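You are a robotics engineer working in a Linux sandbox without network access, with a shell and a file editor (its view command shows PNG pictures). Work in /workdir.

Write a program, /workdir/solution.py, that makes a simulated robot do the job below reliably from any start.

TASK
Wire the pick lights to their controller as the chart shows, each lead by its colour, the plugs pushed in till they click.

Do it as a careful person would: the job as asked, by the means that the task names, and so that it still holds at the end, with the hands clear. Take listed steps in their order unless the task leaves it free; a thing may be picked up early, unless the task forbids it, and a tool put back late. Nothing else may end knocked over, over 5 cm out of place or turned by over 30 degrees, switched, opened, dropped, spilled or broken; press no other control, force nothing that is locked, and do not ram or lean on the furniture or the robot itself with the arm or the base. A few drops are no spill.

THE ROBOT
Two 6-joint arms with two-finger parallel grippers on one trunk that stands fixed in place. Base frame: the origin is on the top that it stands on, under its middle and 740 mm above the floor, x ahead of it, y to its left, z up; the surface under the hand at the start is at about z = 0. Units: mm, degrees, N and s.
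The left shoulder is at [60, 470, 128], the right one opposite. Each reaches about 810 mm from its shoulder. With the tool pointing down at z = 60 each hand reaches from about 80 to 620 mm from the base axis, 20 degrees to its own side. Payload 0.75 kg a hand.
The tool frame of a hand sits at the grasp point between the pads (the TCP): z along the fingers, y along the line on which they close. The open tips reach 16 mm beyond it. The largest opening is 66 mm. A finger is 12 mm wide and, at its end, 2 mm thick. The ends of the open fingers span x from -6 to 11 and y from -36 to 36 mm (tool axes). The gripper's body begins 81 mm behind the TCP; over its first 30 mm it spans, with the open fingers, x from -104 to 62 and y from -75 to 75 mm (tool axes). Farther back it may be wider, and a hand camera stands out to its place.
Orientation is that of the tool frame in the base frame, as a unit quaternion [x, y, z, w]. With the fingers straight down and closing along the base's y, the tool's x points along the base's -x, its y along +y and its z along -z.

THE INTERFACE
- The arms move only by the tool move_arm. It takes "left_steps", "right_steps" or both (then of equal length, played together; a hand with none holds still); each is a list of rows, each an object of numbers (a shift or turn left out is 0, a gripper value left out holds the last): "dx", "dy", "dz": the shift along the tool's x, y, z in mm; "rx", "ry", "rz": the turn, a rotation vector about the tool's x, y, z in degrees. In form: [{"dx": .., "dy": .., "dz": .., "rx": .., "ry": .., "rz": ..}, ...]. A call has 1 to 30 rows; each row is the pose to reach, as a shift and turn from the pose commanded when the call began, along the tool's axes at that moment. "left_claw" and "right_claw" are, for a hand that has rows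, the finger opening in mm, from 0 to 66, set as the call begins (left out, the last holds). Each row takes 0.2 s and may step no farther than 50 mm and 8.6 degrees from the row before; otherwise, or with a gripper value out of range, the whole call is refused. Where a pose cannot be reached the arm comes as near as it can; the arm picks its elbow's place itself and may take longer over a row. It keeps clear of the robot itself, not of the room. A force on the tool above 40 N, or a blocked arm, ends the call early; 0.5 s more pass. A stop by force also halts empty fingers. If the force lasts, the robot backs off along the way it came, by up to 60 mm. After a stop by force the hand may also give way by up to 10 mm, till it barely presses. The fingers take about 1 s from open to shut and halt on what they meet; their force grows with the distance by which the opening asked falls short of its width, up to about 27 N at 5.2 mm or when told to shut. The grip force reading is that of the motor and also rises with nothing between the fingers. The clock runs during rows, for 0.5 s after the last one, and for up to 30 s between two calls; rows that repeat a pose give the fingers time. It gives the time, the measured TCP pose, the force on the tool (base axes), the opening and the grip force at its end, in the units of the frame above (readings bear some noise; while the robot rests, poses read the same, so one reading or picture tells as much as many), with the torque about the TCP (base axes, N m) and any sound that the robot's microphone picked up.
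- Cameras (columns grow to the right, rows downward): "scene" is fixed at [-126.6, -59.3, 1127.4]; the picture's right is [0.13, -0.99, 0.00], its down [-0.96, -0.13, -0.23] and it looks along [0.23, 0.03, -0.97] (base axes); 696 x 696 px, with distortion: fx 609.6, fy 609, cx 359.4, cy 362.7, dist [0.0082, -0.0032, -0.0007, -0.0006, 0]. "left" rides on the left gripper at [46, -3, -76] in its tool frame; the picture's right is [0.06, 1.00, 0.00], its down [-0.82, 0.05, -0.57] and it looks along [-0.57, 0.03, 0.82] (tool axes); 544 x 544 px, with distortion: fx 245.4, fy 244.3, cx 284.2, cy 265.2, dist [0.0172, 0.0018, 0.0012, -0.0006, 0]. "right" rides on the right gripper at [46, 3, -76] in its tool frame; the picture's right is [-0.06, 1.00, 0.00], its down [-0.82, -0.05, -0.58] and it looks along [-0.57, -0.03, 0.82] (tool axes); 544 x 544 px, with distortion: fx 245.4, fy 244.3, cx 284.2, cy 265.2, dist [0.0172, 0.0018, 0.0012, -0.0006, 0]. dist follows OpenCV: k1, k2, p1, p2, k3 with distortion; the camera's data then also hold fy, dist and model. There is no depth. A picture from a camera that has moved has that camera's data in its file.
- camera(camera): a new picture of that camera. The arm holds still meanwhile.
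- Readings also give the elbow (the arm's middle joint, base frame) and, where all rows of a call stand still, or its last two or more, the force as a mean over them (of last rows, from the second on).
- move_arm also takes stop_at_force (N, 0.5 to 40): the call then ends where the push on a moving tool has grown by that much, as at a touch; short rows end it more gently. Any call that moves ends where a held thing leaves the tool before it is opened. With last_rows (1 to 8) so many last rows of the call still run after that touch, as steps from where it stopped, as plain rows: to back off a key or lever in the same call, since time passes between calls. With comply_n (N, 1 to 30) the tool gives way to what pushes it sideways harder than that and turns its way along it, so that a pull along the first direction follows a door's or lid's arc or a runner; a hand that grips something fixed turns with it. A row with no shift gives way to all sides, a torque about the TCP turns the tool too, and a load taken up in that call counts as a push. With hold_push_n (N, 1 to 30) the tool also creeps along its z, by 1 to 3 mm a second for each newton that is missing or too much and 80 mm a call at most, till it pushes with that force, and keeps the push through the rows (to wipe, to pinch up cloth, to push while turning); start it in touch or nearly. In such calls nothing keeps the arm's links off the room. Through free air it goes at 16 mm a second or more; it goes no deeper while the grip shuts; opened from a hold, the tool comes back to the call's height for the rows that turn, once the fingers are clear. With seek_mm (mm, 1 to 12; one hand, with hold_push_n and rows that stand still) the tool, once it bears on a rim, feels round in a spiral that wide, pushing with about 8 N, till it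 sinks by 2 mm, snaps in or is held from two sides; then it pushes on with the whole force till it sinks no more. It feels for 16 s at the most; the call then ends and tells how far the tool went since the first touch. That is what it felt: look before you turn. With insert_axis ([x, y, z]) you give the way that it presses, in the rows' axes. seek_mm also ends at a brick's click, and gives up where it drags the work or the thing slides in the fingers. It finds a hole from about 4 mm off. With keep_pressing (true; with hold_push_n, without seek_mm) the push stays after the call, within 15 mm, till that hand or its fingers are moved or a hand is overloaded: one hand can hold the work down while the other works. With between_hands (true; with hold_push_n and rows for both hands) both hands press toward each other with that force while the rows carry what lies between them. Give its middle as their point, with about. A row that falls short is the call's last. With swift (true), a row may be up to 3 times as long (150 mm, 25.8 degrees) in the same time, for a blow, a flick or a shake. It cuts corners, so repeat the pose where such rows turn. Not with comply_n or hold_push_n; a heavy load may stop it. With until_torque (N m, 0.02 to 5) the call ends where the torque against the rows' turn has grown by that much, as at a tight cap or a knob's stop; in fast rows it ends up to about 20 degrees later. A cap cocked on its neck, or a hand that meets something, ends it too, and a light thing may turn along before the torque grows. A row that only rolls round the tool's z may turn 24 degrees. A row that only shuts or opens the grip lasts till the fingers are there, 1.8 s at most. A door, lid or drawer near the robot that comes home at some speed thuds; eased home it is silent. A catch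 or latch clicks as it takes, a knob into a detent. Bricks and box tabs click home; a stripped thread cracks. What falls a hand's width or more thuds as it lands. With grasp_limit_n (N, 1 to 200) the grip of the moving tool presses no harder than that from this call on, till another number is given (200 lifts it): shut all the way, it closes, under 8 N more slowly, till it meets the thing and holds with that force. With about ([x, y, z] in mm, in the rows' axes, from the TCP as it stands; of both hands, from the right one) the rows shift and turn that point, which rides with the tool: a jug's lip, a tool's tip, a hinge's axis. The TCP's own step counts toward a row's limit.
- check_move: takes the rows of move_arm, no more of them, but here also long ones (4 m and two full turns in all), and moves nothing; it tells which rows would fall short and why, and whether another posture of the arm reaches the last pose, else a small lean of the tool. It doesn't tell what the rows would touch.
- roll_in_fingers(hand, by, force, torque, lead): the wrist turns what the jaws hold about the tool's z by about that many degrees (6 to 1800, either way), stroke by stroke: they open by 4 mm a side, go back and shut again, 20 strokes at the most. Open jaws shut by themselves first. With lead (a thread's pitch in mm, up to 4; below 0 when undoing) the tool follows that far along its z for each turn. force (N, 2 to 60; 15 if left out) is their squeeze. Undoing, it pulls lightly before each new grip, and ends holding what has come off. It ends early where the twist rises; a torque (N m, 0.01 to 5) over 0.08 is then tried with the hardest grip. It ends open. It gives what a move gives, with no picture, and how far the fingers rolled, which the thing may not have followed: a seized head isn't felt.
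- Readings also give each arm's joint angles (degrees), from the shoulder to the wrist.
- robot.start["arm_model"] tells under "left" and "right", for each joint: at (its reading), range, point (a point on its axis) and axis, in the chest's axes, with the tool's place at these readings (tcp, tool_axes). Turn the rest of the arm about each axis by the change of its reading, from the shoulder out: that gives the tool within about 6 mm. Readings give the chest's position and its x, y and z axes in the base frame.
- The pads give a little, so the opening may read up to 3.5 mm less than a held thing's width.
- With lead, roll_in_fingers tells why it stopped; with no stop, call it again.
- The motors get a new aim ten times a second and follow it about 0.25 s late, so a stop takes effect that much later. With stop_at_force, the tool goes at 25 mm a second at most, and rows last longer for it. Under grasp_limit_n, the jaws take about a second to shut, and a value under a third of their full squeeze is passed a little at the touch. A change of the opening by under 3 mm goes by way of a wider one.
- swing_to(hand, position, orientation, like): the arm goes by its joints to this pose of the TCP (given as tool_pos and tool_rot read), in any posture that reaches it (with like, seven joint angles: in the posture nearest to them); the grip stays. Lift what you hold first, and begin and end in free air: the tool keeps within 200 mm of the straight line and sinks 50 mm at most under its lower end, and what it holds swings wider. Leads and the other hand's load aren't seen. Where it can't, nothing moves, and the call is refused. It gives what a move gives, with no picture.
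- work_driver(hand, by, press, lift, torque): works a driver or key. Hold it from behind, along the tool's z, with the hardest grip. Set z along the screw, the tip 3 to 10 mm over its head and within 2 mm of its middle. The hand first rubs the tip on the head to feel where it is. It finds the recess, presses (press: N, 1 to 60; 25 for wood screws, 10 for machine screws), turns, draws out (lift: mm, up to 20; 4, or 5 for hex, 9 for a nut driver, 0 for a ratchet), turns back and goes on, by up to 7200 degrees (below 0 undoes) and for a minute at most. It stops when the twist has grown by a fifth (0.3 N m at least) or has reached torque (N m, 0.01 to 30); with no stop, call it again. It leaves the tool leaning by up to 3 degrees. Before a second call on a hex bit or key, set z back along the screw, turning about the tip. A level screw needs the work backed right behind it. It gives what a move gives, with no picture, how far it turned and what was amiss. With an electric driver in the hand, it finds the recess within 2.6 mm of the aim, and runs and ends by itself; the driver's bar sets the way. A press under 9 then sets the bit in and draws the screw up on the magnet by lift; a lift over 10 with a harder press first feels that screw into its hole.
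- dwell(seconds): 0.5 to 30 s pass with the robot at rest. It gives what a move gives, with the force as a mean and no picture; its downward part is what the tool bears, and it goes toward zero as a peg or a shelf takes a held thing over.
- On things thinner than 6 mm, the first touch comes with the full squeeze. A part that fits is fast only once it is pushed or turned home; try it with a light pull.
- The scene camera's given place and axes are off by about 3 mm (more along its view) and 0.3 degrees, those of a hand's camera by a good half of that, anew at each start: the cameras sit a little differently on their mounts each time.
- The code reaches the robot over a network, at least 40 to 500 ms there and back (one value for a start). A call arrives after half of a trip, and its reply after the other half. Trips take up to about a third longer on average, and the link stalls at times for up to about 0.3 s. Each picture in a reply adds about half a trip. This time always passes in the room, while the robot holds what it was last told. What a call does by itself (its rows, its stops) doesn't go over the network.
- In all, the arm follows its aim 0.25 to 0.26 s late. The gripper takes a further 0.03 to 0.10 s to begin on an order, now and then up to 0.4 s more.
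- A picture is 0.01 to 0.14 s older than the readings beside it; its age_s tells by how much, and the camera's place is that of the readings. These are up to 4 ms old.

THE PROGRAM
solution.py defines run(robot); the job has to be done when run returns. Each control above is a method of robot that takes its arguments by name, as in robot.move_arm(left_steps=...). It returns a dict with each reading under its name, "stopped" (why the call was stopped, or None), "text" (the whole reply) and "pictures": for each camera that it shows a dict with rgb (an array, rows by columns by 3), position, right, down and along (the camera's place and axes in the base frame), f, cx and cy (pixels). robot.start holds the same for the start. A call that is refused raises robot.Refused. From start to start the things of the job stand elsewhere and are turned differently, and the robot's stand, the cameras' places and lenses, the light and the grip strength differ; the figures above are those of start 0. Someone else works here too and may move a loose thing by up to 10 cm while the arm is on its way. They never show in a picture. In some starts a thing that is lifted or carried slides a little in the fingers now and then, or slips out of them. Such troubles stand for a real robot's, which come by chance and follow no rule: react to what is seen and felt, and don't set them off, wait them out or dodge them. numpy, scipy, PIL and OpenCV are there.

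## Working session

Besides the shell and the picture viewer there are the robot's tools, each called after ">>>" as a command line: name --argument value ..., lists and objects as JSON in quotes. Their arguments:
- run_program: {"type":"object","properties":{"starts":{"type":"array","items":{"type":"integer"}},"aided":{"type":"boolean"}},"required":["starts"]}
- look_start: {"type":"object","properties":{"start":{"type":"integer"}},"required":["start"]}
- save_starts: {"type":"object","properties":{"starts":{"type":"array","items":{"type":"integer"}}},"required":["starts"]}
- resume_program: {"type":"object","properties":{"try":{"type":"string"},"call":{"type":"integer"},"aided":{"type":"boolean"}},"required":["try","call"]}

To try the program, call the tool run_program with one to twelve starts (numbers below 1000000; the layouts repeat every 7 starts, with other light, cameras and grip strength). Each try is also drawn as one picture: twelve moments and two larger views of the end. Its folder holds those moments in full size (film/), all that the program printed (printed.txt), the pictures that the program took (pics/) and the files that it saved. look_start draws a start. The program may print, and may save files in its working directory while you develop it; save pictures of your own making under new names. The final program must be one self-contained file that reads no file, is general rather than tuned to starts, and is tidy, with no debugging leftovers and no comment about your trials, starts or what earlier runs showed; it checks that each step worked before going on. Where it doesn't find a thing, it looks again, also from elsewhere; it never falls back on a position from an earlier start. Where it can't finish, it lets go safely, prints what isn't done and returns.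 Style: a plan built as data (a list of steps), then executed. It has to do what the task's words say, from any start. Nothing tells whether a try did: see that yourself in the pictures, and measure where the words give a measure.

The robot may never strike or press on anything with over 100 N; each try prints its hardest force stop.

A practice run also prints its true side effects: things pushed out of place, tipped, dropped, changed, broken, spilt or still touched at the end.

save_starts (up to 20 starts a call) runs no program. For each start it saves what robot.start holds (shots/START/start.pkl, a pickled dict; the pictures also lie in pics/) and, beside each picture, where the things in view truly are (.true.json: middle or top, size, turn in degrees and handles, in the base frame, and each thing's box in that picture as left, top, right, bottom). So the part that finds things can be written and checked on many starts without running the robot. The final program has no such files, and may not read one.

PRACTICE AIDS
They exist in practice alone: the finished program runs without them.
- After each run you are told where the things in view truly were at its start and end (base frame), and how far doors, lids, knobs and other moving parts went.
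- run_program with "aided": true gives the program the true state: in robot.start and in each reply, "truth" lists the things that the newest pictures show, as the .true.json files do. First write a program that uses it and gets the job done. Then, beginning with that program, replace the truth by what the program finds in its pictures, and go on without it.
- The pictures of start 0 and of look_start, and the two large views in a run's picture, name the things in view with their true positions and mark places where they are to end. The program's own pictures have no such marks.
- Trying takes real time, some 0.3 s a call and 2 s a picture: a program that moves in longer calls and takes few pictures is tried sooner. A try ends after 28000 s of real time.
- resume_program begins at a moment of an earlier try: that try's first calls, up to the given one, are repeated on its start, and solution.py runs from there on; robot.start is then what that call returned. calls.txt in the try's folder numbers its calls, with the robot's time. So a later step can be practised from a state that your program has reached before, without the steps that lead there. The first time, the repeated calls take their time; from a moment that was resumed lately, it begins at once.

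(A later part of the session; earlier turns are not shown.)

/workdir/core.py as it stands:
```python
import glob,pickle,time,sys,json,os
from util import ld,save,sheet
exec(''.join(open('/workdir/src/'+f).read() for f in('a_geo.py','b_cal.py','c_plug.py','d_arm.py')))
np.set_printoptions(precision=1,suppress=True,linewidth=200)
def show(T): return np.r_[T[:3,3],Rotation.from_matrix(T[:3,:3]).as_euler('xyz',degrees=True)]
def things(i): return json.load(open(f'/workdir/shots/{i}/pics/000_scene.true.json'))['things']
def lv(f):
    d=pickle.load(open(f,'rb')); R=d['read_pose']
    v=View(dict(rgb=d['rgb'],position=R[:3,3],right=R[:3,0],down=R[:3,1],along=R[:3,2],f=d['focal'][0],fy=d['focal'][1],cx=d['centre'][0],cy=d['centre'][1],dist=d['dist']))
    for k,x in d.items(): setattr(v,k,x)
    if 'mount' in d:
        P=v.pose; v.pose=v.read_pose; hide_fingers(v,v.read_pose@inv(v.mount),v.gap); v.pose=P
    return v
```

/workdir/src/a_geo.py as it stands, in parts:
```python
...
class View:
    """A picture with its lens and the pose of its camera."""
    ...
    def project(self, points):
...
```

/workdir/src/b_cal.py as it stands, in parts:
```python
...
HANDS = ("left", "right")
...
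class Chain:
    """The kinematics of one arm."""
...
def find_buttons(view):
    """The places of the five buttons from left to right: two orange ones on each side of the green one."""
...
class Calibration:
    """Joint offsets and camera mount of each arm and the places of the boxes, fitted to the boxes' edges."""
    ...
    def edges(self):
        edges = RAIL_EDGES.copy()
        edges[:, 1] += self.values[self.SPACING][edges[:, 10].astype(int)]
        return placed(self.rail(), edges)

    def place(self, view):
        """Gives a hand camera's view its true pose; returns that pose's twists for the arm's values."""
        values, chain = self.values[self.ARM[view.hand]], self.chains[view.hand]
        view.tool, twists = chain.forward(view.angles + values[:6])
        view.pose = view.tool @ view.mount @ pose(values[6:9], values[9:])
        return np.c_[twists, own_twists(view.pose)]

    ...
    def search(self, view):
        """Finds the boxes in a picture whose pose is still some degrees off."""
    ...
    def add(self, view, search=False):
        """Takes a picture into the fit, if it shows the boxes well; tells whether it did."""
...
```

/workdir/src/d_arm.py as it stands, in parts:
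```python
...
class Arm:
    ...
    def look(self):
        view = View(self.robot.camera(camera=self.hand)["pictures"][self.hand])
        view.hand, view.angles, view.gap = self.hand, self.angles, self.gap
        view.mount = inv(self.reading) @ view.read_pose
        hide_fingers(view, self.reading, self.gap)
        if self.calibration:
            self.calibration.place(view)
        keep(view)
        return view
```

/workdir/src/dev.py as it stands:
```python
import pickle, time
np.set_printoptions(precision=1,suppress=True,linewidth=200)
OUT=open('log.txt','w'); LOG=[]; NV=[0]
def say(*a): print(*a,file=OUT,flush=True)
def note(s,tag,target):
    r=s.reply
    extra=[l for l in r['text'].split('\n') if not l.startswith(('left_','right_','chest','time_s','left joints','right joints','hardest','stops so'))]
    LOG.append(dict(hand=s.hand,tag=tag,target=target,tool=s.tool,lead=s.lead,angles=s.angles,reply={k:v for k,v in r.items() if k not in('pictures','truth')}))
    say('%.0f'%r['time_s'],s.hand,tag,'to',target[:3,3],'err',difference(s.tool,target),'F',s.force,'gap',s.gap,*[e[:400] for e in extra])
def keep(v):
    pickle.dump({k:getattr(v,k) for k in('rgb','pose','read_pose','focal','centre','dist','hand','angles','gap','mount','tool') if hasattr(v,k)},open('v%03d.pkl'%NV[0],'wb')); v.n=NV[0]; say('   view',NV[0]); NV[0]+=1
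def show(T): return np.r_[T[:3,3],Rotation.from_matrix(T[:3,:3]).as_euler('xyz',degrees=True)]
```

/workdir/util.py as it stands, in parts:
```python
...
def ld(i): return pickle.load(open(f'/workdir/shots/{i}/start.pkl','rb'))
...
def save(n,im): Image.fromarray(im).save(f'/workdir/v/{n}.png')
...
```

View /workdir/v/s.png

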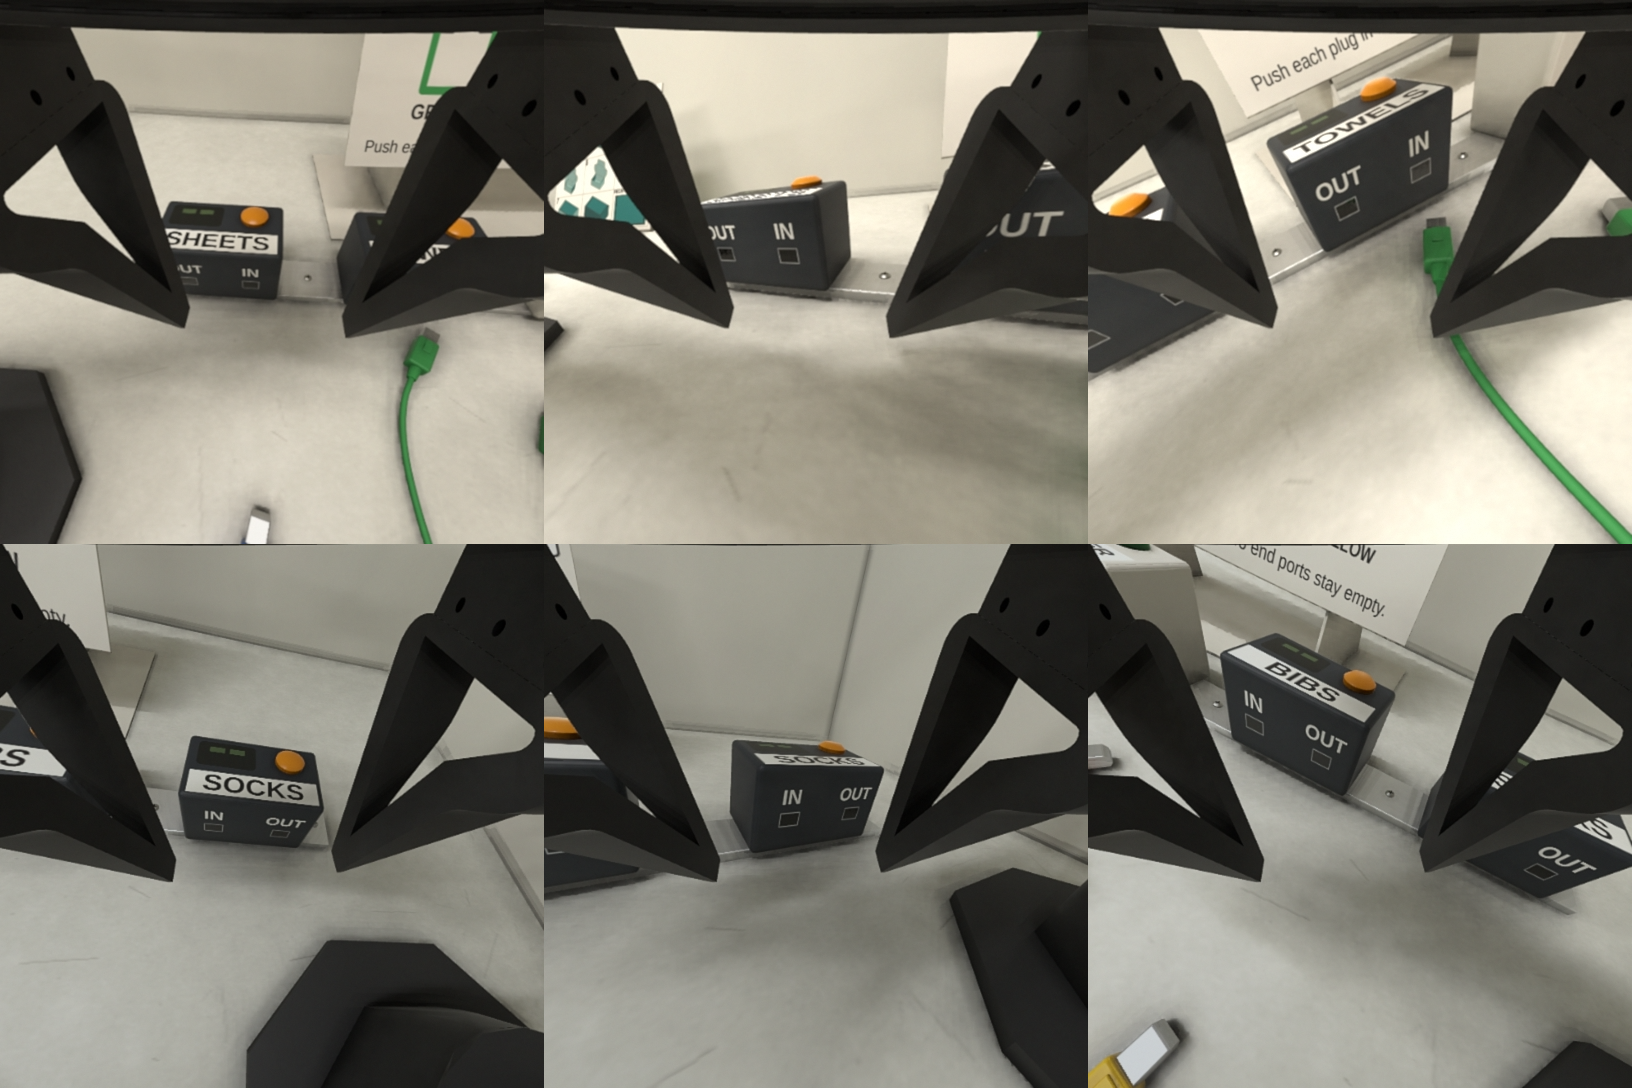

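```bash
cd /workdir && cat > t4.py <<'E'
from core import *
s=ld(0); ch={h:Chain(s,h) for h in HANDS}; C=Calibration(ch,find_buttons(View(s['pictures']['scene'])))
v=lv('runs/008_start0/v000.pkl')
def draw(v,pts,im=None):
    im=cv2.resize(v.rgb,None,fx=3,fy=3,interpolation=2)
    for u in pts: cv2.circle(im,tuple((u*3+1).round().astype(int)),2,(255,0,0),-1)
    return im[::-1,::-1][520:1020,350:1350]
C.place(v); a=draw(v,v.project(C.edges()[:,:3])); r=C.search(v); b=draw(v,r.pixels); print(C.add(v,True),C.values[:12],C.values[24:]); c=draw(v,v.project(C.edges()[:,:3]))
save('s',np.vstack([a,b,c]))
E
python3 t4.py
```

```text
True [ 0.1 -0.4 -0.5  0.2 -1.2 -0.5  0.   0.1 -0.2 -0.  -0.  -0. ] [ 243.   -34.5   -0.2   -0.1  329.8  170.3    0.  -170.1 -330.4]
```

View /workdir/v/s.png

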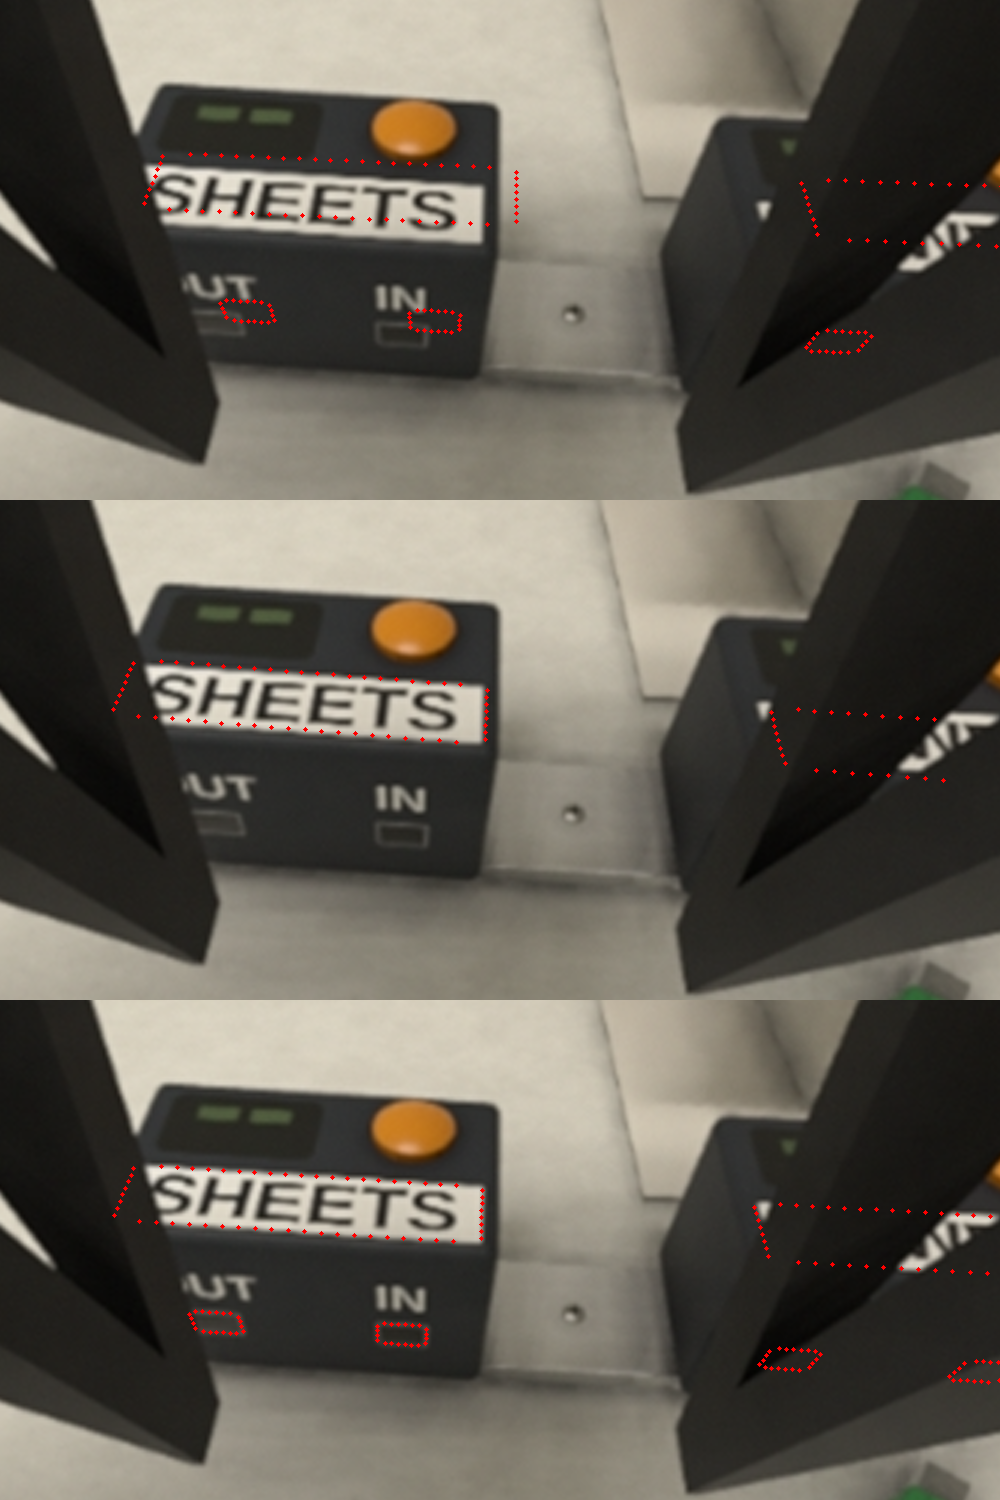

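```bash
cd /workdir; ls; ls src runs; cat build.sh; wc -l src/*; cat src/a_geo.py
```

```text
__pycache__
an1.py
an2.py
build.sh
cal1.py
cal10.py
cal2.py
cal3.py
cal4.py
cal5.py
cal6.py
cal7.py
cal8.py
cal9.py
camoff.pkl
cams.pkl
col1.py
core.py
dev_arm.py
exp.py
fits.pkl
kin.py
lay.py
mont.py
pics
plug0.py
runs
shots
solution.py
src
start0
t1.py
t2.py
t3.py
t4.py
t_cal.py
util.py
v
vis0.py
runs:
002_start1
003_start0
004_start0
004_start1
004_start2
005_start0
006_start0
006_start11
006_start16
006_start3
007_start0
008_start0
008_start2

src:
a_geo.py
b_cal.py
c_plug.py
d_arm.py
dev.py
exp0.py
exp1.py
exp2.py
cd /workdir/src; cat a_geo.py b_cal.py c_plug.py d_arm.py dev.py "$@" > ../solution.py; python3 -m py_compile ../solution.py
  181 src/a_geo.py
  249 src/b_cal.py
   61 src/c_plug.py
  118 src/d_arm.py
   12 src/dev.py
   34 src/exp0.py
   62 src/exp1.py
   34 src/exp2.py
  751 total
"""Wires the pick lights to their controller as the chart shows. Units: mm, degrees, N."""
import itertools
from collections import namedtuple

import cv2
import numpy as np
from scipy.spatial.transform import Rotation

# ---------------------------------------------------------------- poses (4 x 4 matrices)


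def pose(place=(0, 0, 0), turn=(0, 0, 0)):
    matrix = np.eye(4)
    matrix[:3, :3] = cv2.Rodrigues(np.radians(np.array(turn, float)))[0]
    matrix[:3, 3] = place
    return matrix


def frame(place, rotation):
    matrix = pose(place)
    matrix[:3, :3] = rotation.as_matrix()
    return matrix


def inv(matrix):
    return np.linalg.inv(matrix)


def apply(matrix, points):
    return np.asarray(points, float) @ matrix[:3, :3].T + matrix[:3, 3]


def turn_of(matrix):
    return Rotation.from_matrix(matrix[:3, :3]).as_rotvec(degrees=True)


def difference(to, start):
    """Shift and turn, along the base axes, that lead from one pose to another."""
    return np.r_[to[:3, 3] - start[:3, 3], turn_of(to @ inv(start))]


def moved(matrix, change):
    """The pose shifted and turned about its own origin, along the base axes."""
    result = pose(turn=change[3:]) @ matrix
    result[:3, 3] = matrix[:3, 3] + change[:3]
    return result


def flat(x, y, z, heading=0.0):
    return pose((x, y, z), (0, 0, heading))


def heading_of(matrix):
    return np.degrees(np.arctan2(matrix[1, 0], matrix[0, 0]))


def screws(axes, points):
    """Twists, as columns, of one degree about each axis through its point."""
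    axes = np.radians(axes)
    return np.c_[np.cross(points, axes), axes].T


def own_twists(matrix):
    """Twists of a shift along and a turn about each of a frame's own axes."""
    axes = matrix[:3, :3].T
    return np.c_[np.r_[axes.T, np.zeros((3, 3))], screws(axes, matrix[:3, 3])]


def unit(vectors):
    return vectors / (np.linalg.norm(vectors, axis=-1, keepdims=True) + 1e-9)


# ---------------------------------------------------------------- pictures

GAMMA = 2.2
# Hue, its tolerance and the least saturation of each colour.
COLOURS = {"green": (134, 28, 0.32), "red": (2, 16, 0.42), "blue": (220, 20, 0.42),
           "yellow": (47, 10, 0.5), "orange": (32, 8, 0.55)}


def sample(image, pixels, mode=cv2.INTER_CUBIC):
    pixels = pixels.astype(np.float32)
    return cv2.remap(image, pixels[..., 0], pixels[..., 1], mode, borderMode=cv2.BORDER_CONSTANT)


class View:
    """A picture with its lens and the pose of its camera."""

    def __init__(self, picture):
        self.rgb = picture["rgb"]
        axes = np.array([picture["right"], picture["down"], picture["along"]]).T
        self.pose = self.read_pose = frame(picture["position"], Rotation.from_matrix(axes))
        self.focal = np.array([picture["f"], picture.get("fy", picture["f"])])
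        self.centre = np.array([picture["cx"], picture["cy"]])
        self.dist = np.array(picture.get("dist", np.zeros(5)), float)
        self.light = cv2.GaussianBlur((self.rgb.astype(np.float32) / 255) ** GAMMA, (0, 0), 0.6)
        self.gray = self.light.mean(2)
        self.free = np.ones(self.gray.shape, np.uint8)
        self.hsv = cv2.cvtColor(cv2.GaussianBlur(self.balanced(), (0, 0), 0.7), cv2.COLOR_RGB2HSV)
        self.masks = {}

    def balanced(self):
        values = self.rgb[::3, ::3].reshape(-1, 3).astype(np.float32) + 1
        values = values[values.max(1) < 254]
        values = values[values.max(1) >= np.percentile(values.max(1), 70)]
        white = np.median(values / values.mean(1, keepdims=True), 0)
        return self.rgb.astype(np.float32) / 255 / white

    def mask(self, colour):
        if colour not in self.masks:
            hue, tolerance, least = COLOURS[colour]
            h, s, v = np.moveaxis(self.hsv, -1, 0)
            near = np.abs((h - hue + 180) % 360 - 180) < tolerance
            self.masks[colour] = (near & (s > least) & (s * v > 0.06)).astype(np.float32)
        return self.masks[colour]

    def local(self, points):
        return (points - self.pose[:3, 3]) @ self.pose[:3, :3]

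    def project(self, points):
        local = self.local(points)
        x, y = (local[..., i] / np.maximum(local[..., 2], 1) for i in (0, 1))
        k1, k2, p1, p2, k3 = self.dist
        r2 = np.minimum(x * x + y * y, 4)
        k = 1 + r2 * (k1 + r2 * (k2 + r2 * k3))
        bent = [x * k + 2 * p1 * x * y + p2 * (r2 + 2 * x * x), y * k + p1 * (r2 + 2 * y * y) + 2 * p2 * x * y]
        return np.stack(bent, -1) * self.focal + self.centre

    def rays(self, pixels):
        lens = np.array([[self.focal[0], 0, self.centre[0]], [0, self.focal[1], self.centre[1]], [0, 0, 1]])
        plain = cv2.undistortPoints(np.array(pixels, float).reshape(-1, 1, 2), lens, self.dist).reshape(-1, 2)
        return unit(np.c_[plain, np.ones(len(plain))]) @ self.pose[:3, :3].T

    def at_height(self, pixels, z):
        rays, eye = self.rays(pixels), self.pose[:3, 3]
        return eye + rays * ((z - eye[2]) / np.minimum(rays[:, 2:], -1e-3))

    def shows(self, points):
        """Which of the points lie in the picture and are not behind the fingers."""
        pixels = self.project(points).reshape(1, -1, 2).clip(-9, 9999)
        free = np.concatenate([sample(self.free, part, cv2.INTER_NEAREST)[0]
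                               for part in np.array_split(pixels, pixels.shape[1] // 30000 + 1, 1)])
        return (free.reshape(points.shape[:-1]) > 0) & (self.local(points)[..., 2] > 20)

    def normals(self, edges):
        """Pixels of edge points, and the picture's direction across each edge."""
        pixels = self.project(edges[:, :3])
        along = self.project(edges[:, :3] + 0.3 * edges[:, 6:9]) - pixels
        side = self.project(edges[:, :3] + 0.3 * edges[:, 3:6]) - pixels
        normals = unit(along[:, ::-1] * [1, -1])
        return pixels, normals * np.sign((normals * side).sum(1, keepdims=True))

    def misfit(self, points, pixels, normals):
        """How far points lie from their edges in the picture, and how a twist of them changes that."""
        across = lambda shift: ((self.project(points + shift) - pixels) * normals).sum(1)
        error = across(0)
        slope = np.stack([(across(0.01 * axis) - error) / 0.01 for axis in np.eye(3)], 1)
        return error, np.c_[slope, np.cross(points, slope)]


def placed(matrix, edges):
    """Edge rows (point, side, tangent, flag) carried into another frame."""
    turn = matrix[:3, :3].T
    return np.c_[apply(matrix, edges[:, :3]), edges[:, 3:6] @ turn, edges[:, 6:9] @ turn, edges[:, 9:]]


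def peaks(strength, allowed, offsets):
    """For each profile: the offset of its best peak, the peak's height, and whether it is a true peak."""
    best = np.argmax(strength * allowed * (1 - 0.3 * (offsets / offsets[-1]) ** 2), 1)
    inner = best.clip(1, len(offsets) - 2)
    a, b, c = (strength[np.arange(len(best)), inner + i] for i in (-1, 0, 1))
    fine = np.clip(0.25 * (a - c) / np.minimum(a - 2 * b + c, -1e-9), -0.5, 0.5)
    return offsets[inner] + fine, b, (best == inner) & (b >= a) & (b >= c)


def blobs(mask, least=6):
    """Pixels of each connected patch of a mask."""
    count, labels, stats, _ = cv2.connectedComponentsWithStats(mask.astype(np.uint8))
    return [np.argwhere(labels == i)[:, ::-1].astype(float) for i in range(1, count) if stats[i, 4] >= least]
```

```bash
cd /workdir; cat src/b_cal.py
```

```text
# ---------------------------------------------------------------- the arms' geometry and the rail

HANDS = ("left", "right")
JOINTS = [0, 1, 3, 4, 5, 6]
BOXES, CONTROLLER = 5, 2
# A box's frame lies on the table under the middle of its face; x points into the box.
PORT_SIDE, PORT_HEIGHT, PORT_SIZE = 26.0, 34.0, (6.82, 4.9)
BUTTON, BUTTON_HEIGHTS = np.array([42.0, -26.0]), (74.0, 85.0)
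FINGER_OUTLINE = np.array([[5, 0, 17], [-6, 0, 17], [-32, 0, -47], [-33, 2, -62],
                           [-33, 80, -62], [18, 80, -31], [18, 18, -31]], float)


class Chain:
    """The kinematics of one arm."""

    def __init__(self, start, hand):
        model = start["arm_model"][hand]
        chest = np.array(start["chest position"])
        self.zero = np.array(model["at"])[JOINTS]
        self.points = np.array(model["point"])[JOINTS] + chest
        self.axes = unit(np.array(model["axis"])[JOINTS])
        self.limits = np.array(model["range"])[JOINTS]
        self.tool = frame(model["tcp"] + chest, Rotation.from_matrix(np.array(model["tool_axes"]).T))

    def forward(self, angles):
        """The tool's pose and the joints' twists."""
        link, axes, points = np.eye(4), [], []
        for axis, point, angle in zip(self.axes, self.points, angles - self.zero):
            axes.append(link[:3, :3] @ axis)
            points.append(apply(link, point))
            step = pose(turn=axis * angle)
            step[:3, 3] = point - step[:3, :3] @ point
            link = link @ step
        return link @ self.tool, screws(np.array(axes), np.array(points))

    def elbow(self, angles):
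        place = self.points[2]
        for joint in (1, 0):
            place = self.points[joint] + apply(pose(turn=self.axes[joint] * (angles - self.zero)[joint]),
                                               place - self.points[joint])
        return place

    def solve(self, target, angles):
        """The joint angles next to the given ones that reach the target, or None."""
        for _ in range(30):
            tool, twists = self.forward(angles)
            slope = np.r_[twists[:3] + np.cross(twists[3:].T, tool[:3, 3]).T, np.degrees(twists[3:])]
            change = np.linalg.lstsq(slope, difference(target, tool), rcond=None)[0]
            angles = angles + change / max(1, np.abs(change).max() / 20)
            if np.abs(change).max() < 1e-3:
                return angles
        return None


def rectangle(middle, wide, high, kind, counts, trim):
    """Edge rows of a rectangle: bright inside (kind 1), dark inside (-1) or a thin bright line (0)."""
    middle, wide, high = (np.array(v, float) for v in (middle, wide, high))
    return np.array([np.r_[middle + sign * out + t * along, -sign * (kind or 1) * unit(out), unit(along), kind == 0]
                     for along, out, count in ((wide, high, counts[0]), (high, wide, counts[1]))
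                     for sign in (-1, 1) for t in np.linspace(-trim, trim, count)])


def box_edges(box):
    """The ports and the name plate of a pick light, or the ports and the display of the controller."""
    if box == CONTROLLER:
        top = rectangle((41.12, 23.1, 83), (0, 23.3, 0), (12.08, 0, 0), -1, (14, 8), 0.7)
    else:
        top = rectangle((13.63, 0, 70), (0, 45, 0), (9.75, 0, 0), 1, (20, 8), 0.85)
    ports = [rectangle((0, side, PORT_HEIGHT), (0, PORT_SIZE[0], 0), (0, 0, PORT_SIZE[1]),
                       -(box == CONTROLLER), (6, 4), 0.7) for side in (PORT_SIDE, -PORT_SIDE)]
    rows = np.vstack([top] + ports)
    return np.c_[rows, np.full(len(rows), box)]


RAIL_EDGES = np.vstack([box_edges(box) for box in range(BOXES)])


def hide_fingers(view, tool, gap):
    hidden = np.ones(view.gray.shape, np.uint8)
    hidden[2:-40, 2:-2] = 0
    for side in (-1, 1):
        outline = apply(tool, (FINGER_OUTLINE + [0, gap / 2, 0]) * [1, side, 1])
        cv2.fillPoly(hidden, [view.project(outline).round().astype(np.int32)], 1)
    view.free = 1 - cv2.dilate(hidden, np.ones((9, 9), np.uint8))


def find_buttons(view):
    """The places of the five buttons from left to right: two orange ones on each side of the green one."""
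    def spots(colour, z):
        found = []
        for pixels in blobs(view.mask(colour)):
            points = view.at_height(pixels, z)[:, :2]
            if 2.2 < np.sqrt(np.linalg.eigvalsh(np.cov(points.T)).clip(0)).mean() < 9:
                found.append(points.mean(0))
        return found

    best, least = None, 10.0
    orange = [p for p in spots("orange", BUTTON_HEIGHTS[0]) if np.linalg.norm(p) < 800]
    for green in spots("green", BUTTON_HEIGHTS[1]):
        for four in itertools.combinations(orange[:16], 4):
            row = np.array(sorted(list(four) + [green], key=lambda p: -p[1]))
            gaps = np.linalg.norm(np.diff(row, axis=0), axis=1)
            crooked = np.linalg.svd(row - row.mean(0))[1][1]
            if (row[CONTROLLER] == green).all() and 100 < gaps.min() and gaps.max() < 260 and crooked < least:
                best, least = row, crooked
    return best


Sighting = namedtuple("Sighting", "view rows pixels normals")


class Calibration:
    """Joint offsets and camera mount of each arm and the places of the boxes, fitted to the boxes' edges."""
    ARM = {"left": slice(0, 12), "right": slice(12, 24)}
    RAIL, SPACING = slice(24, 28), slice(28, 33)
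    SPREAD = np.r_[2 * [1, 1, 1, 3, 3, 3, 1.7, 1.7, 1.7, 0.3, 0.3, 0.3], 15, 15, 1.5, 1, 4, 4, 0.01, 4, 4]
    JITTER = np.array([0.15, 0.15, 0.15, 0.08, 0.08, 0.08, 0.1])

    def __init__(self, chains, buttons):
        self.chains = chains
        left = unit(buttons[0] - buttons[-1])
        ahead = np.array([left[1], -left[0]])
        middle = buttons[CONTROLLER] + ahead * ((buttons - buttons[CONTROLLER]) @ ahead).mean()
        origin = middle - BUTTON[0] * ahead - BUTTON[1] * left
        self.guess = np.r_[np.zeros(24), origin, 0, np.degrees(np.arctan2(ahead[1], ahead[0])),
                           (buttons - buttons[CONTROLLER]) @ left]
        self.values = self.guess.copy()
        self.sightings = []
        self.information = np.diag(self.SPREAD ** -2.0)

    def offsets(self, hand):
        return self.values[self.ARM[hand]][:6]

    def rail(self):
        return flat(*self.values[self.RAIL])

    def box(self, box):
        return self.rail() @ pose((0, self.values[self.SPACING][box], 0))

    def port(self, port):
        """The frame of a port's mouth; the ports count from the left, two to a box."""
        return self.box(port // 2) @ pose((0, -PORT_SIDE if port % 2 else PORT_SIDE, PORT_HEIGHT))

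    def edges(self):
        edges = RAIL_EDGES.copy()
        edges[:, 1] += self.values[self.SPACING][edges[:, 10].astype(int)]
        return placed(self.rail(), edges)

    def place(self, view):
        """Gives a hand camera's view its true pose; returns that pose's twists for the arm's values."""
        values, chain = self.values[self.ARM[view.hand]], self.chains[view.hand]
        view.tool, twists = chain.forward(view.angles + values[:6])
        view.pose = view.tool @ view.mount @ pose(values[6:9], values[9:])
        return np.c_[twists, own_twists(view.pose)]

    def equations(self, sighting, tolerance):
        """The normal equations of one picture, with that picture's own small errors taken out."""
        view, count = sighting.view, len(self.values)
        arm, edges = self.place(view), self.edges()[sighting.rows]
        error, wrench = view.misfit(edges[:, :3], sighting.pixels, sighting.normals)
        rail = wrench @ own_twists(self.rail())
        slope = np.zeros((len(error), count + 7))
        slope[:, self.ARM[view.hand]] = -wrench @ arm
        slope[:, self.RAIL] = np.c_[wrench[:, :3], rail[:, 5]]
        slope[np.arange(len(error)), self.SPACING.start + edges[:, 10].astype(int)] = rail[:, 1]
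        slope[:, count:] = own = np.c_[wrench @ own_twists(view.pose), 1 - edges[:, 9]]
        rest = error
        for _ in range(3):
            weights = 1 / (1 + (rest / tolerance) ** 2) / 0.4 ** 2
            absorb = np.linalg.solve(own.T * weights @ own + np.diag(self.JITTER ** -2), own.T * weights)
            rest = error - own @ absorb @ error
        shared = slope[:, :count]
        reduced = (shared - own @ absorb @ shared).T * weights
        return reduced @ shared, reduced @ error, rest

    def refit(self):
        for _ in range(2):
            self.information = np.diag(self.SPREAD ** -2.0)
            pull = self.information @ (self.values - self.guess)
            for sighting in self.sightings:
                matrix, vector, _ = self.equations(sighting, 0.5)
                self.information, pull = self.information + matrix, pull + vector
            self.values = self.values - np.linalg.solve(self.information, pull)

    def measure(self, view, reach):
        self.place(view)
        edges = self.edges()
        pixels, normals = view.normals(edges)
        offsets = np.arange(-reach - 1.5, reach + 1.6, 0.5)
        profile = sample(view.gray, (pixels[:, None] + normals[:, None] * offsets[:, None]).clip(-9, 9999))
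        step = profile[:, 4:-2] - profile[:, 2:-4]
        line = 0.8 * (2 * profile[:, 3:-3] - profile[:, :-6] - profile[:, 6:])
        strength = np.where(edges[:, 9:10] > 0, line, step) / (profile.mean(1, keepdims=True).clip(0) + 0.0014)
        offset, height, good = peaks(strength, 1, offsets[3:-3])
        visible = view.shows(edges[:, :3]) & (np.linalg.norm(view.local(edges[:, :3]), axis=1) < 330)
        rows = np.flatnonzero(visible & good & (height > 0.11))
        return Sighting(view, rows, (pixels + normals * offset[:, None])[rows], normals[rows]), visible.sum()

    def search(self, view):
        """Finds the boxes in a picture whose pose is still some degrees off."""
        self.place(view)
        edges = self.edges()
        rows = np.flatnonzero((np.linalg.norm(view.project(edges[:, :3]) - view.centre, axis=1) < 190)
                              & (view.local(edges[:, :3])[:, 2] > 30) & (edges[:, 9] == 0))
        if len(rows) < 30:
            return None
        image = cv2.GaussianBlur(16 * np.sqrt(view.gray ** (1 / GAMMA) + 0.016), (0, 0), 1.5)
        slopes = cv2.merge([cv2.Sobel(image, -1, *order) / 8 * view.free for order in ((1, 0), (0, 1))])
        shifts = np.array(list(itertools.product(np.arange(-66, 67, 2.0), repeat=2)))
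        start, best, found = view.pose, -np.inf, None
        toward = edges[rows, :3].mean(0) - start[:3, 3]
        for roll, nearer in itertools.product((-6, -4, -2, 0, 2, 4, 6), (-0.08, -0.04, 0, 0.04, 0.08)):
            view.pose = moved(start, np.r_[nearer * toward, roll * unit(toward)])
            pixels, normals = view.normals(edges[rows])
            score = (sample(slopes, pixels + shifts[:, None], cv2.INTER_LINEAR) * normals).sum(2).clip(-0.3, 0.6).mean(1)
            if score.max() > best:
                best, found = score.max(), Sighting(view, rows, pixels + shifts[score.argmax()], normals)
        return found

    def add(self, view, search=False):
        """Takes a picture into the fit, if it shows the boxes well; tells whether it did."""
        before = self.values

        def settle(sighting, tolerance):
            for _ in range(3):
                matrix, vector, rest = self.equations(sighting, tolerance)
                pull = vector + self.information @ (self.values - before)
                self.values = self.values - np.linalg.solve(matrix + self.information, pull)
            return rest

        rough = self.search(view) if search else None
        if rough:
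            settle(rough, 50)
        good = False
        for reach in (7, 5, 3, 2, 2):
            sighting, visible = self.measure(view, reach)
            good = len(sighting.rows) >= 16
            if not good:
                break
            good = (np.abs(settle(sighting, 0.25 * reach)) < 0.7).sum() > max(15, 0.55 * visible)
        if good:
            self.sightings.append(sighting)
            self.refit()
        else:
            self.values = before
        self.place(view)
        return good
```

```bash
cd /workdir; cat src/c_plug.py src/d_arm.py src/dev.py
```

```text
# ---------------------------------------------------------------- plugs

# A plug's frame lies in the middle of its coloured body; x points to the nose, z to the side with the tab.
BODY, BODY_ROUNDING = np.array([13.85, 7.9, 6.5]), 1.8
NOSE, BOOT, BOOT_RADII = 13.0, 10.0, (4.8, 3.35)
TIP = BODY[0] + NOSE


def plug_outline(plug, eye):
    """Edge rows of the outline that a plug's body and boot show to an eye."""
    eye, core, rows = apply(inv(plug), eye), BODY - BODY_ROUNDING, []
    for axis, count in ((0, 12), (1, 7), (2, 4)):
        along, others = np.eye(3)[axis], [i for i in range(3) if i != axis]
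        for signs in itertools.product((-1, 1), repeat=2):
            corner = np.zeros(3)
            corner[others] = signs
            out = unit(np.cross(along, corner * core - eye))
            out *= np.sign(out @ corner)
            if (out * corner >= 0).all():
                rows += [np.r_[(corner + t * along) * core + BODY_ROUNDING * out, out, along]
                         for t in np.linspace(-0.92, 0.92, count)]
    for sign, t in itertools.product((-1, 1), np.linspace(0.35, 0.95, 5)):
        out = sign * unit(np.cross((1, 0, 0), eye))
        rows.append(np.r_[(-BODY[0] - BOOT * t, 0, 0) + out * np.interp(t, (0, 1), BOOT_RADII), out, 1, 0, 0])
    return placed(plug, np.array(rows))


def trace_plug(view, colour, plug, reach):
    """Where the picture has the edge of that colour, across each point of the plug's outline."""
    edges = plug_outline(plug, view.pose[:3, 3])
    pixels, normals = view.normals(edges)
    offsets = np.arange(-reach - 2.5, reach + 2.6, 0.5)
    line = (pixels[:, None] + normals[:, None] * offsets[:, None]).clip(-9, 9999)
    inside, light = sample(view.mask(colour), line, cv2.INTER_LINEAR), sample(view.light, line)
    strength = np.linalg.norm(light[:, 6:-4] - light[:, 4:-6], axis=2)
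    offset, _, good = peaks(strength, inside[:, :-10] - inside[:, 10:] > 0.6, offsets[5:-5])
    good &= (pixels.min(1) > 5) & (pixels.max(1) < min(view.gray.shape) - 6)
    return edges[good, :3], (pixels + normals * offset[:, None])[good], normals[good], len(edges)


Fit = namedtuple("Fit", "pose share spread")


def fit_plug(views, colour, guess, spread, reaches=(8, 6, 4, 3, 2, 2), start=None):
    """Fits a plug's pose to its outlines; spread says how sure the guess is, along its own axes."""
    plug, prior = guess if start is None else start, np.diag(np.array(spread, float) ** -2)
    for reach in reaches:
        traces = [trace_plug(view, colour, plug, reach) for view in views]
        errors, slopes = zip(*(view.misfit(*trace[:3]) for view, trace in zip(views, traces)))
        error, slope = np.concatenate(errors), np.vstack(slopes) @ own_twists(plug)
        away, rest = difference(inv(guess) @ plug, np.eye(4)), error
        for _ in range(3):
            weights = 1 / (1 + (rest / (0.25 * reach)) ** 2) / 0.4 ** 2
            information = slope.T * weights @ slope + prior
            change = -np.linalg.solve(information, slope.T * weights @ error + prior @ away)
            rest = error + slope @ change
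        plug = plug @ pose(change[:3], change[3:])
    share = (np.abs(rest) < 0.7).sum() / sum(trace[3] for trace in traces)
    return Fit(plug, share, np.sqrt(np.diag(np.linalg.inv(information))))


# ---------------------------------------------------------------- moving an arm

# Friction holds each joint back by about this much from where it is told to go.
JOINT_LAG = np.array([0.2, 0.6, 0.47, 0.2, 0.25, 0.22])
JOINT_STIFFNESS = np.array([1.05, 15, 12, 1.05, 2.1, 0.14])  # N m for each degree
ELBOW_ROOM = 65  # how far an elbow may swing out sideways beyond its shoulder
ROW_KEYS = ("dx", "dy", "dz", "rx", "ry", "rz")


class Trouble(Exception):
    """A step did not work."""


def hand_pose(place, heading=0.0, lean=0.0, roll=0.0):
    """The tool pointing down, its camera facing along the heading and its fingers leaning that way."""
    return flat(*place, heading) @ pose(turn=(roll, 0, 0)) @ pose(turn=(0, 180 - lean, 0))


class Arm:
    """Moves one arm in true poses, making up for its joint offsets and its friction."""

    def __init__(self, robot, hand, chain):
        self.robot, self.hand, self.chain = robot, hand, chain
        self.side = 1 if hand == "left" else -1
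        self.calibration = None
        self.read(robot.start)
        self.lead = np.zeros(6)  # the commanded joint angles less the ones that are read

    def read(self, reply):
        value = lambda name: np.array(reply[f"{self.hand}_{name}"], float)
        self.reading = frame(value("tool_pos"), Rotation.from_quat(value("tool_rot")))
        self.angles = self.chain.solve(self.reading, value("joint angles")[JOINTS])
        self.force, self.gap = value("wrist_force"), float(value("finger_gap"))
        self.reply = reply

    @property
    def offsets(self):
        return self.calibration.offsets(self.hand) if self.calibration else np.zeros(6)

    @property
    def tool(self):
        return self.chain.forward(self.angles + self.offsets)[0]

    def cramped(self, angles):
        return self.side * (self.chain.elbow(angles) - self.chain.points[0])[1] > ELBOW_ROOM

    def posture(self, target, angles):
        """Joint angles for the target, the tool leaning away from the shoulder where the elbow needs that."""
        axis = unit(np.cross((0, 0, 1), target[:3, 3] - self.chain.points[0]))
        for tilt in range(40):
            angles = self.chain.solve(moved(target, np.r_[0, 0, 0, tilt * axis]), angles)
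            if angles is None:
                break
            if not self.cramped(angles):
                return angles
        raise Trouble(f"the {self.hand} arm cannot reach {target[:3, 3].round()}")

    def go(self, *targets, step=30.0, claw=None, hold=0, tag=''):
        """Moves in straight lines through the given poses."""
        here, angles, offsets = self.tool, self.angles, self.offsets
        turned, lead, commands = angles, self.lead, []
        for target in targets:
            change = difference(target, here)
            count = int(np.ceil(max(1e-3, np.linalg.norm(change[:3]) / step, np.linalg.norm(change[3:]) / 7)))
            for i in range(1, count + 1):
                angles = self.posture(moved(here, change * i / count), angles + offsets) - offsets
                moving = np.abs(angles - turned) > 0.04
                lead = np.where(moving, np.sign(angles - turned) * JOINT_LAG, lead)
                turned = np.where(moving, angles, turned)
                commands.append(angles + lead)
            here = target
        began = self.angles
        self.send(commands + commands[-1:] * hold, claw)
        travel = np.abs(self.angles - began)
        if np.abs(self.lead - lead).max() < 3 and np.linalg.norm(self.tool[:3, 3] - here[:3, 3]) < 12:
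            self.lead = np.where(travel > 5, lead, np.where(travel > 0.12, (self.lead + lead) / 2, self.lead))
        note(self, tag, here)

    def press(self, target, point, force, rows=6, tag=''):
        """Goes toward the target with the joints' springs wound up so as to push with this force at this point."""
        angles = self.chain.solve(target, self.angles + self.offsets) - self.offsets
        torques = np.degrees(self.chain.forward(angles + self.offsets)[1].T @ np.r_[force, np.cross(point, force)]) / 1000
        friction = np.where(np.abs(angles - self.angles) > 0.04, np.sign(angles - self.angles), 0) * JOINT_LAG
        start, end = self.angles + self.lead, angles + friction + torques / JOINT_STIFFNESS
        self.send([start + (end - start) * i / rows for i in range(1, rows + 1)], None)
        note(self, tag, target)

    def send(self, commands, claw):
        """Plays joint commands as rows, in as few calls as the limits allow."""
        start, steps = self.angles + self.lead, []
        for before, after in zip([start] + commands, commands):
            change = difference(self.chain.forward(after)[0], self.chain.forward(before)[0])
            count = int(max(np.linalg.norm(change[:3]) / 45, np.linalg.norm(change[3:]) / 8)) + 1
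            steps += [before + (after - before) * i / count for i in range(1, count + 1)]
        for first in range(0, len(steps), 30):
            origin = inv(self.chain.forward(start)[0])
            rows = [origin @ self.chain.forward(angles)[0] for angles in steps[first:first + 30]]
            call = {self.hand + "_steps": [dict(zip(ROW_KEYS, map(float, np.r_[row[:3, 3], turn_of(row)]))) for row in rows]}
            if claw is not None:
                call[self.hand + "_claw"] = float(claw)
            self.read(self.robot.move_arm(**call))
            start = steps[first + len(rows) - 1]
            self.lead = start - self.angles
            if self.reply["stopped"]:
                self.lead = np.zeros(6)
                break

    def look(self):
        view = View(self.robot.camera(camera=self.hand)["pictures"][self.hand])
        view.hand, view.angles, view.gap = self.hand, self.angles, self.gap
        view.mount = inv(self.reading) @ view.read_pose
        hide_fingers(view, self.reading, self.gap)
        if self.calibration:
            self.calibration.place(view)
        keep(view)
        return view


import pickle, time
np.set_printoptions(precision=1,suppress=True,linewidth=200)
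OUT=open('log.txt','w'); LOG=[]; NV=[0]
def say(*a): print(*a,file=OUT,flush=True)
def note(s,tag,target):
    r=s.reply
    extra=[l for l in r['text'].split('\n') if not l.startswith(('left_','right_','chest','time_s','left joints','right joints','hardest','stops so'))]
    LOG.append(dict(hand=s.hand,tag=tag,target=target,tool=s.tool,lead=s.lead,angles=s.angles,reply={k:v for k,v in r.items() if k not in('pictures','truth')}))
    say('%.0f'%r['time_s'],s.hand,tag,'to',target[:3,3],'err',difference(s.tool,target),'F',s.force,'gap',s.gap,*[e[:400] for e in extra])
def keep(v):
    pickle.dump({k:getattr(v,k) for k in('rgb','pose','read_pose','focal','centre','dist','hand','angles','gap','mount','tool') if hasattr(v,k)},open('v%03d.pkl'%NV[0],'wb')); v.n=NV[0]; say('   view',NV[0]); NV[0]+=1
def show(T): return np.r_[T[:3,3],Rotation.from_matrix(T[:3,:3]).as_euler('xyz',degrees=True)]
```

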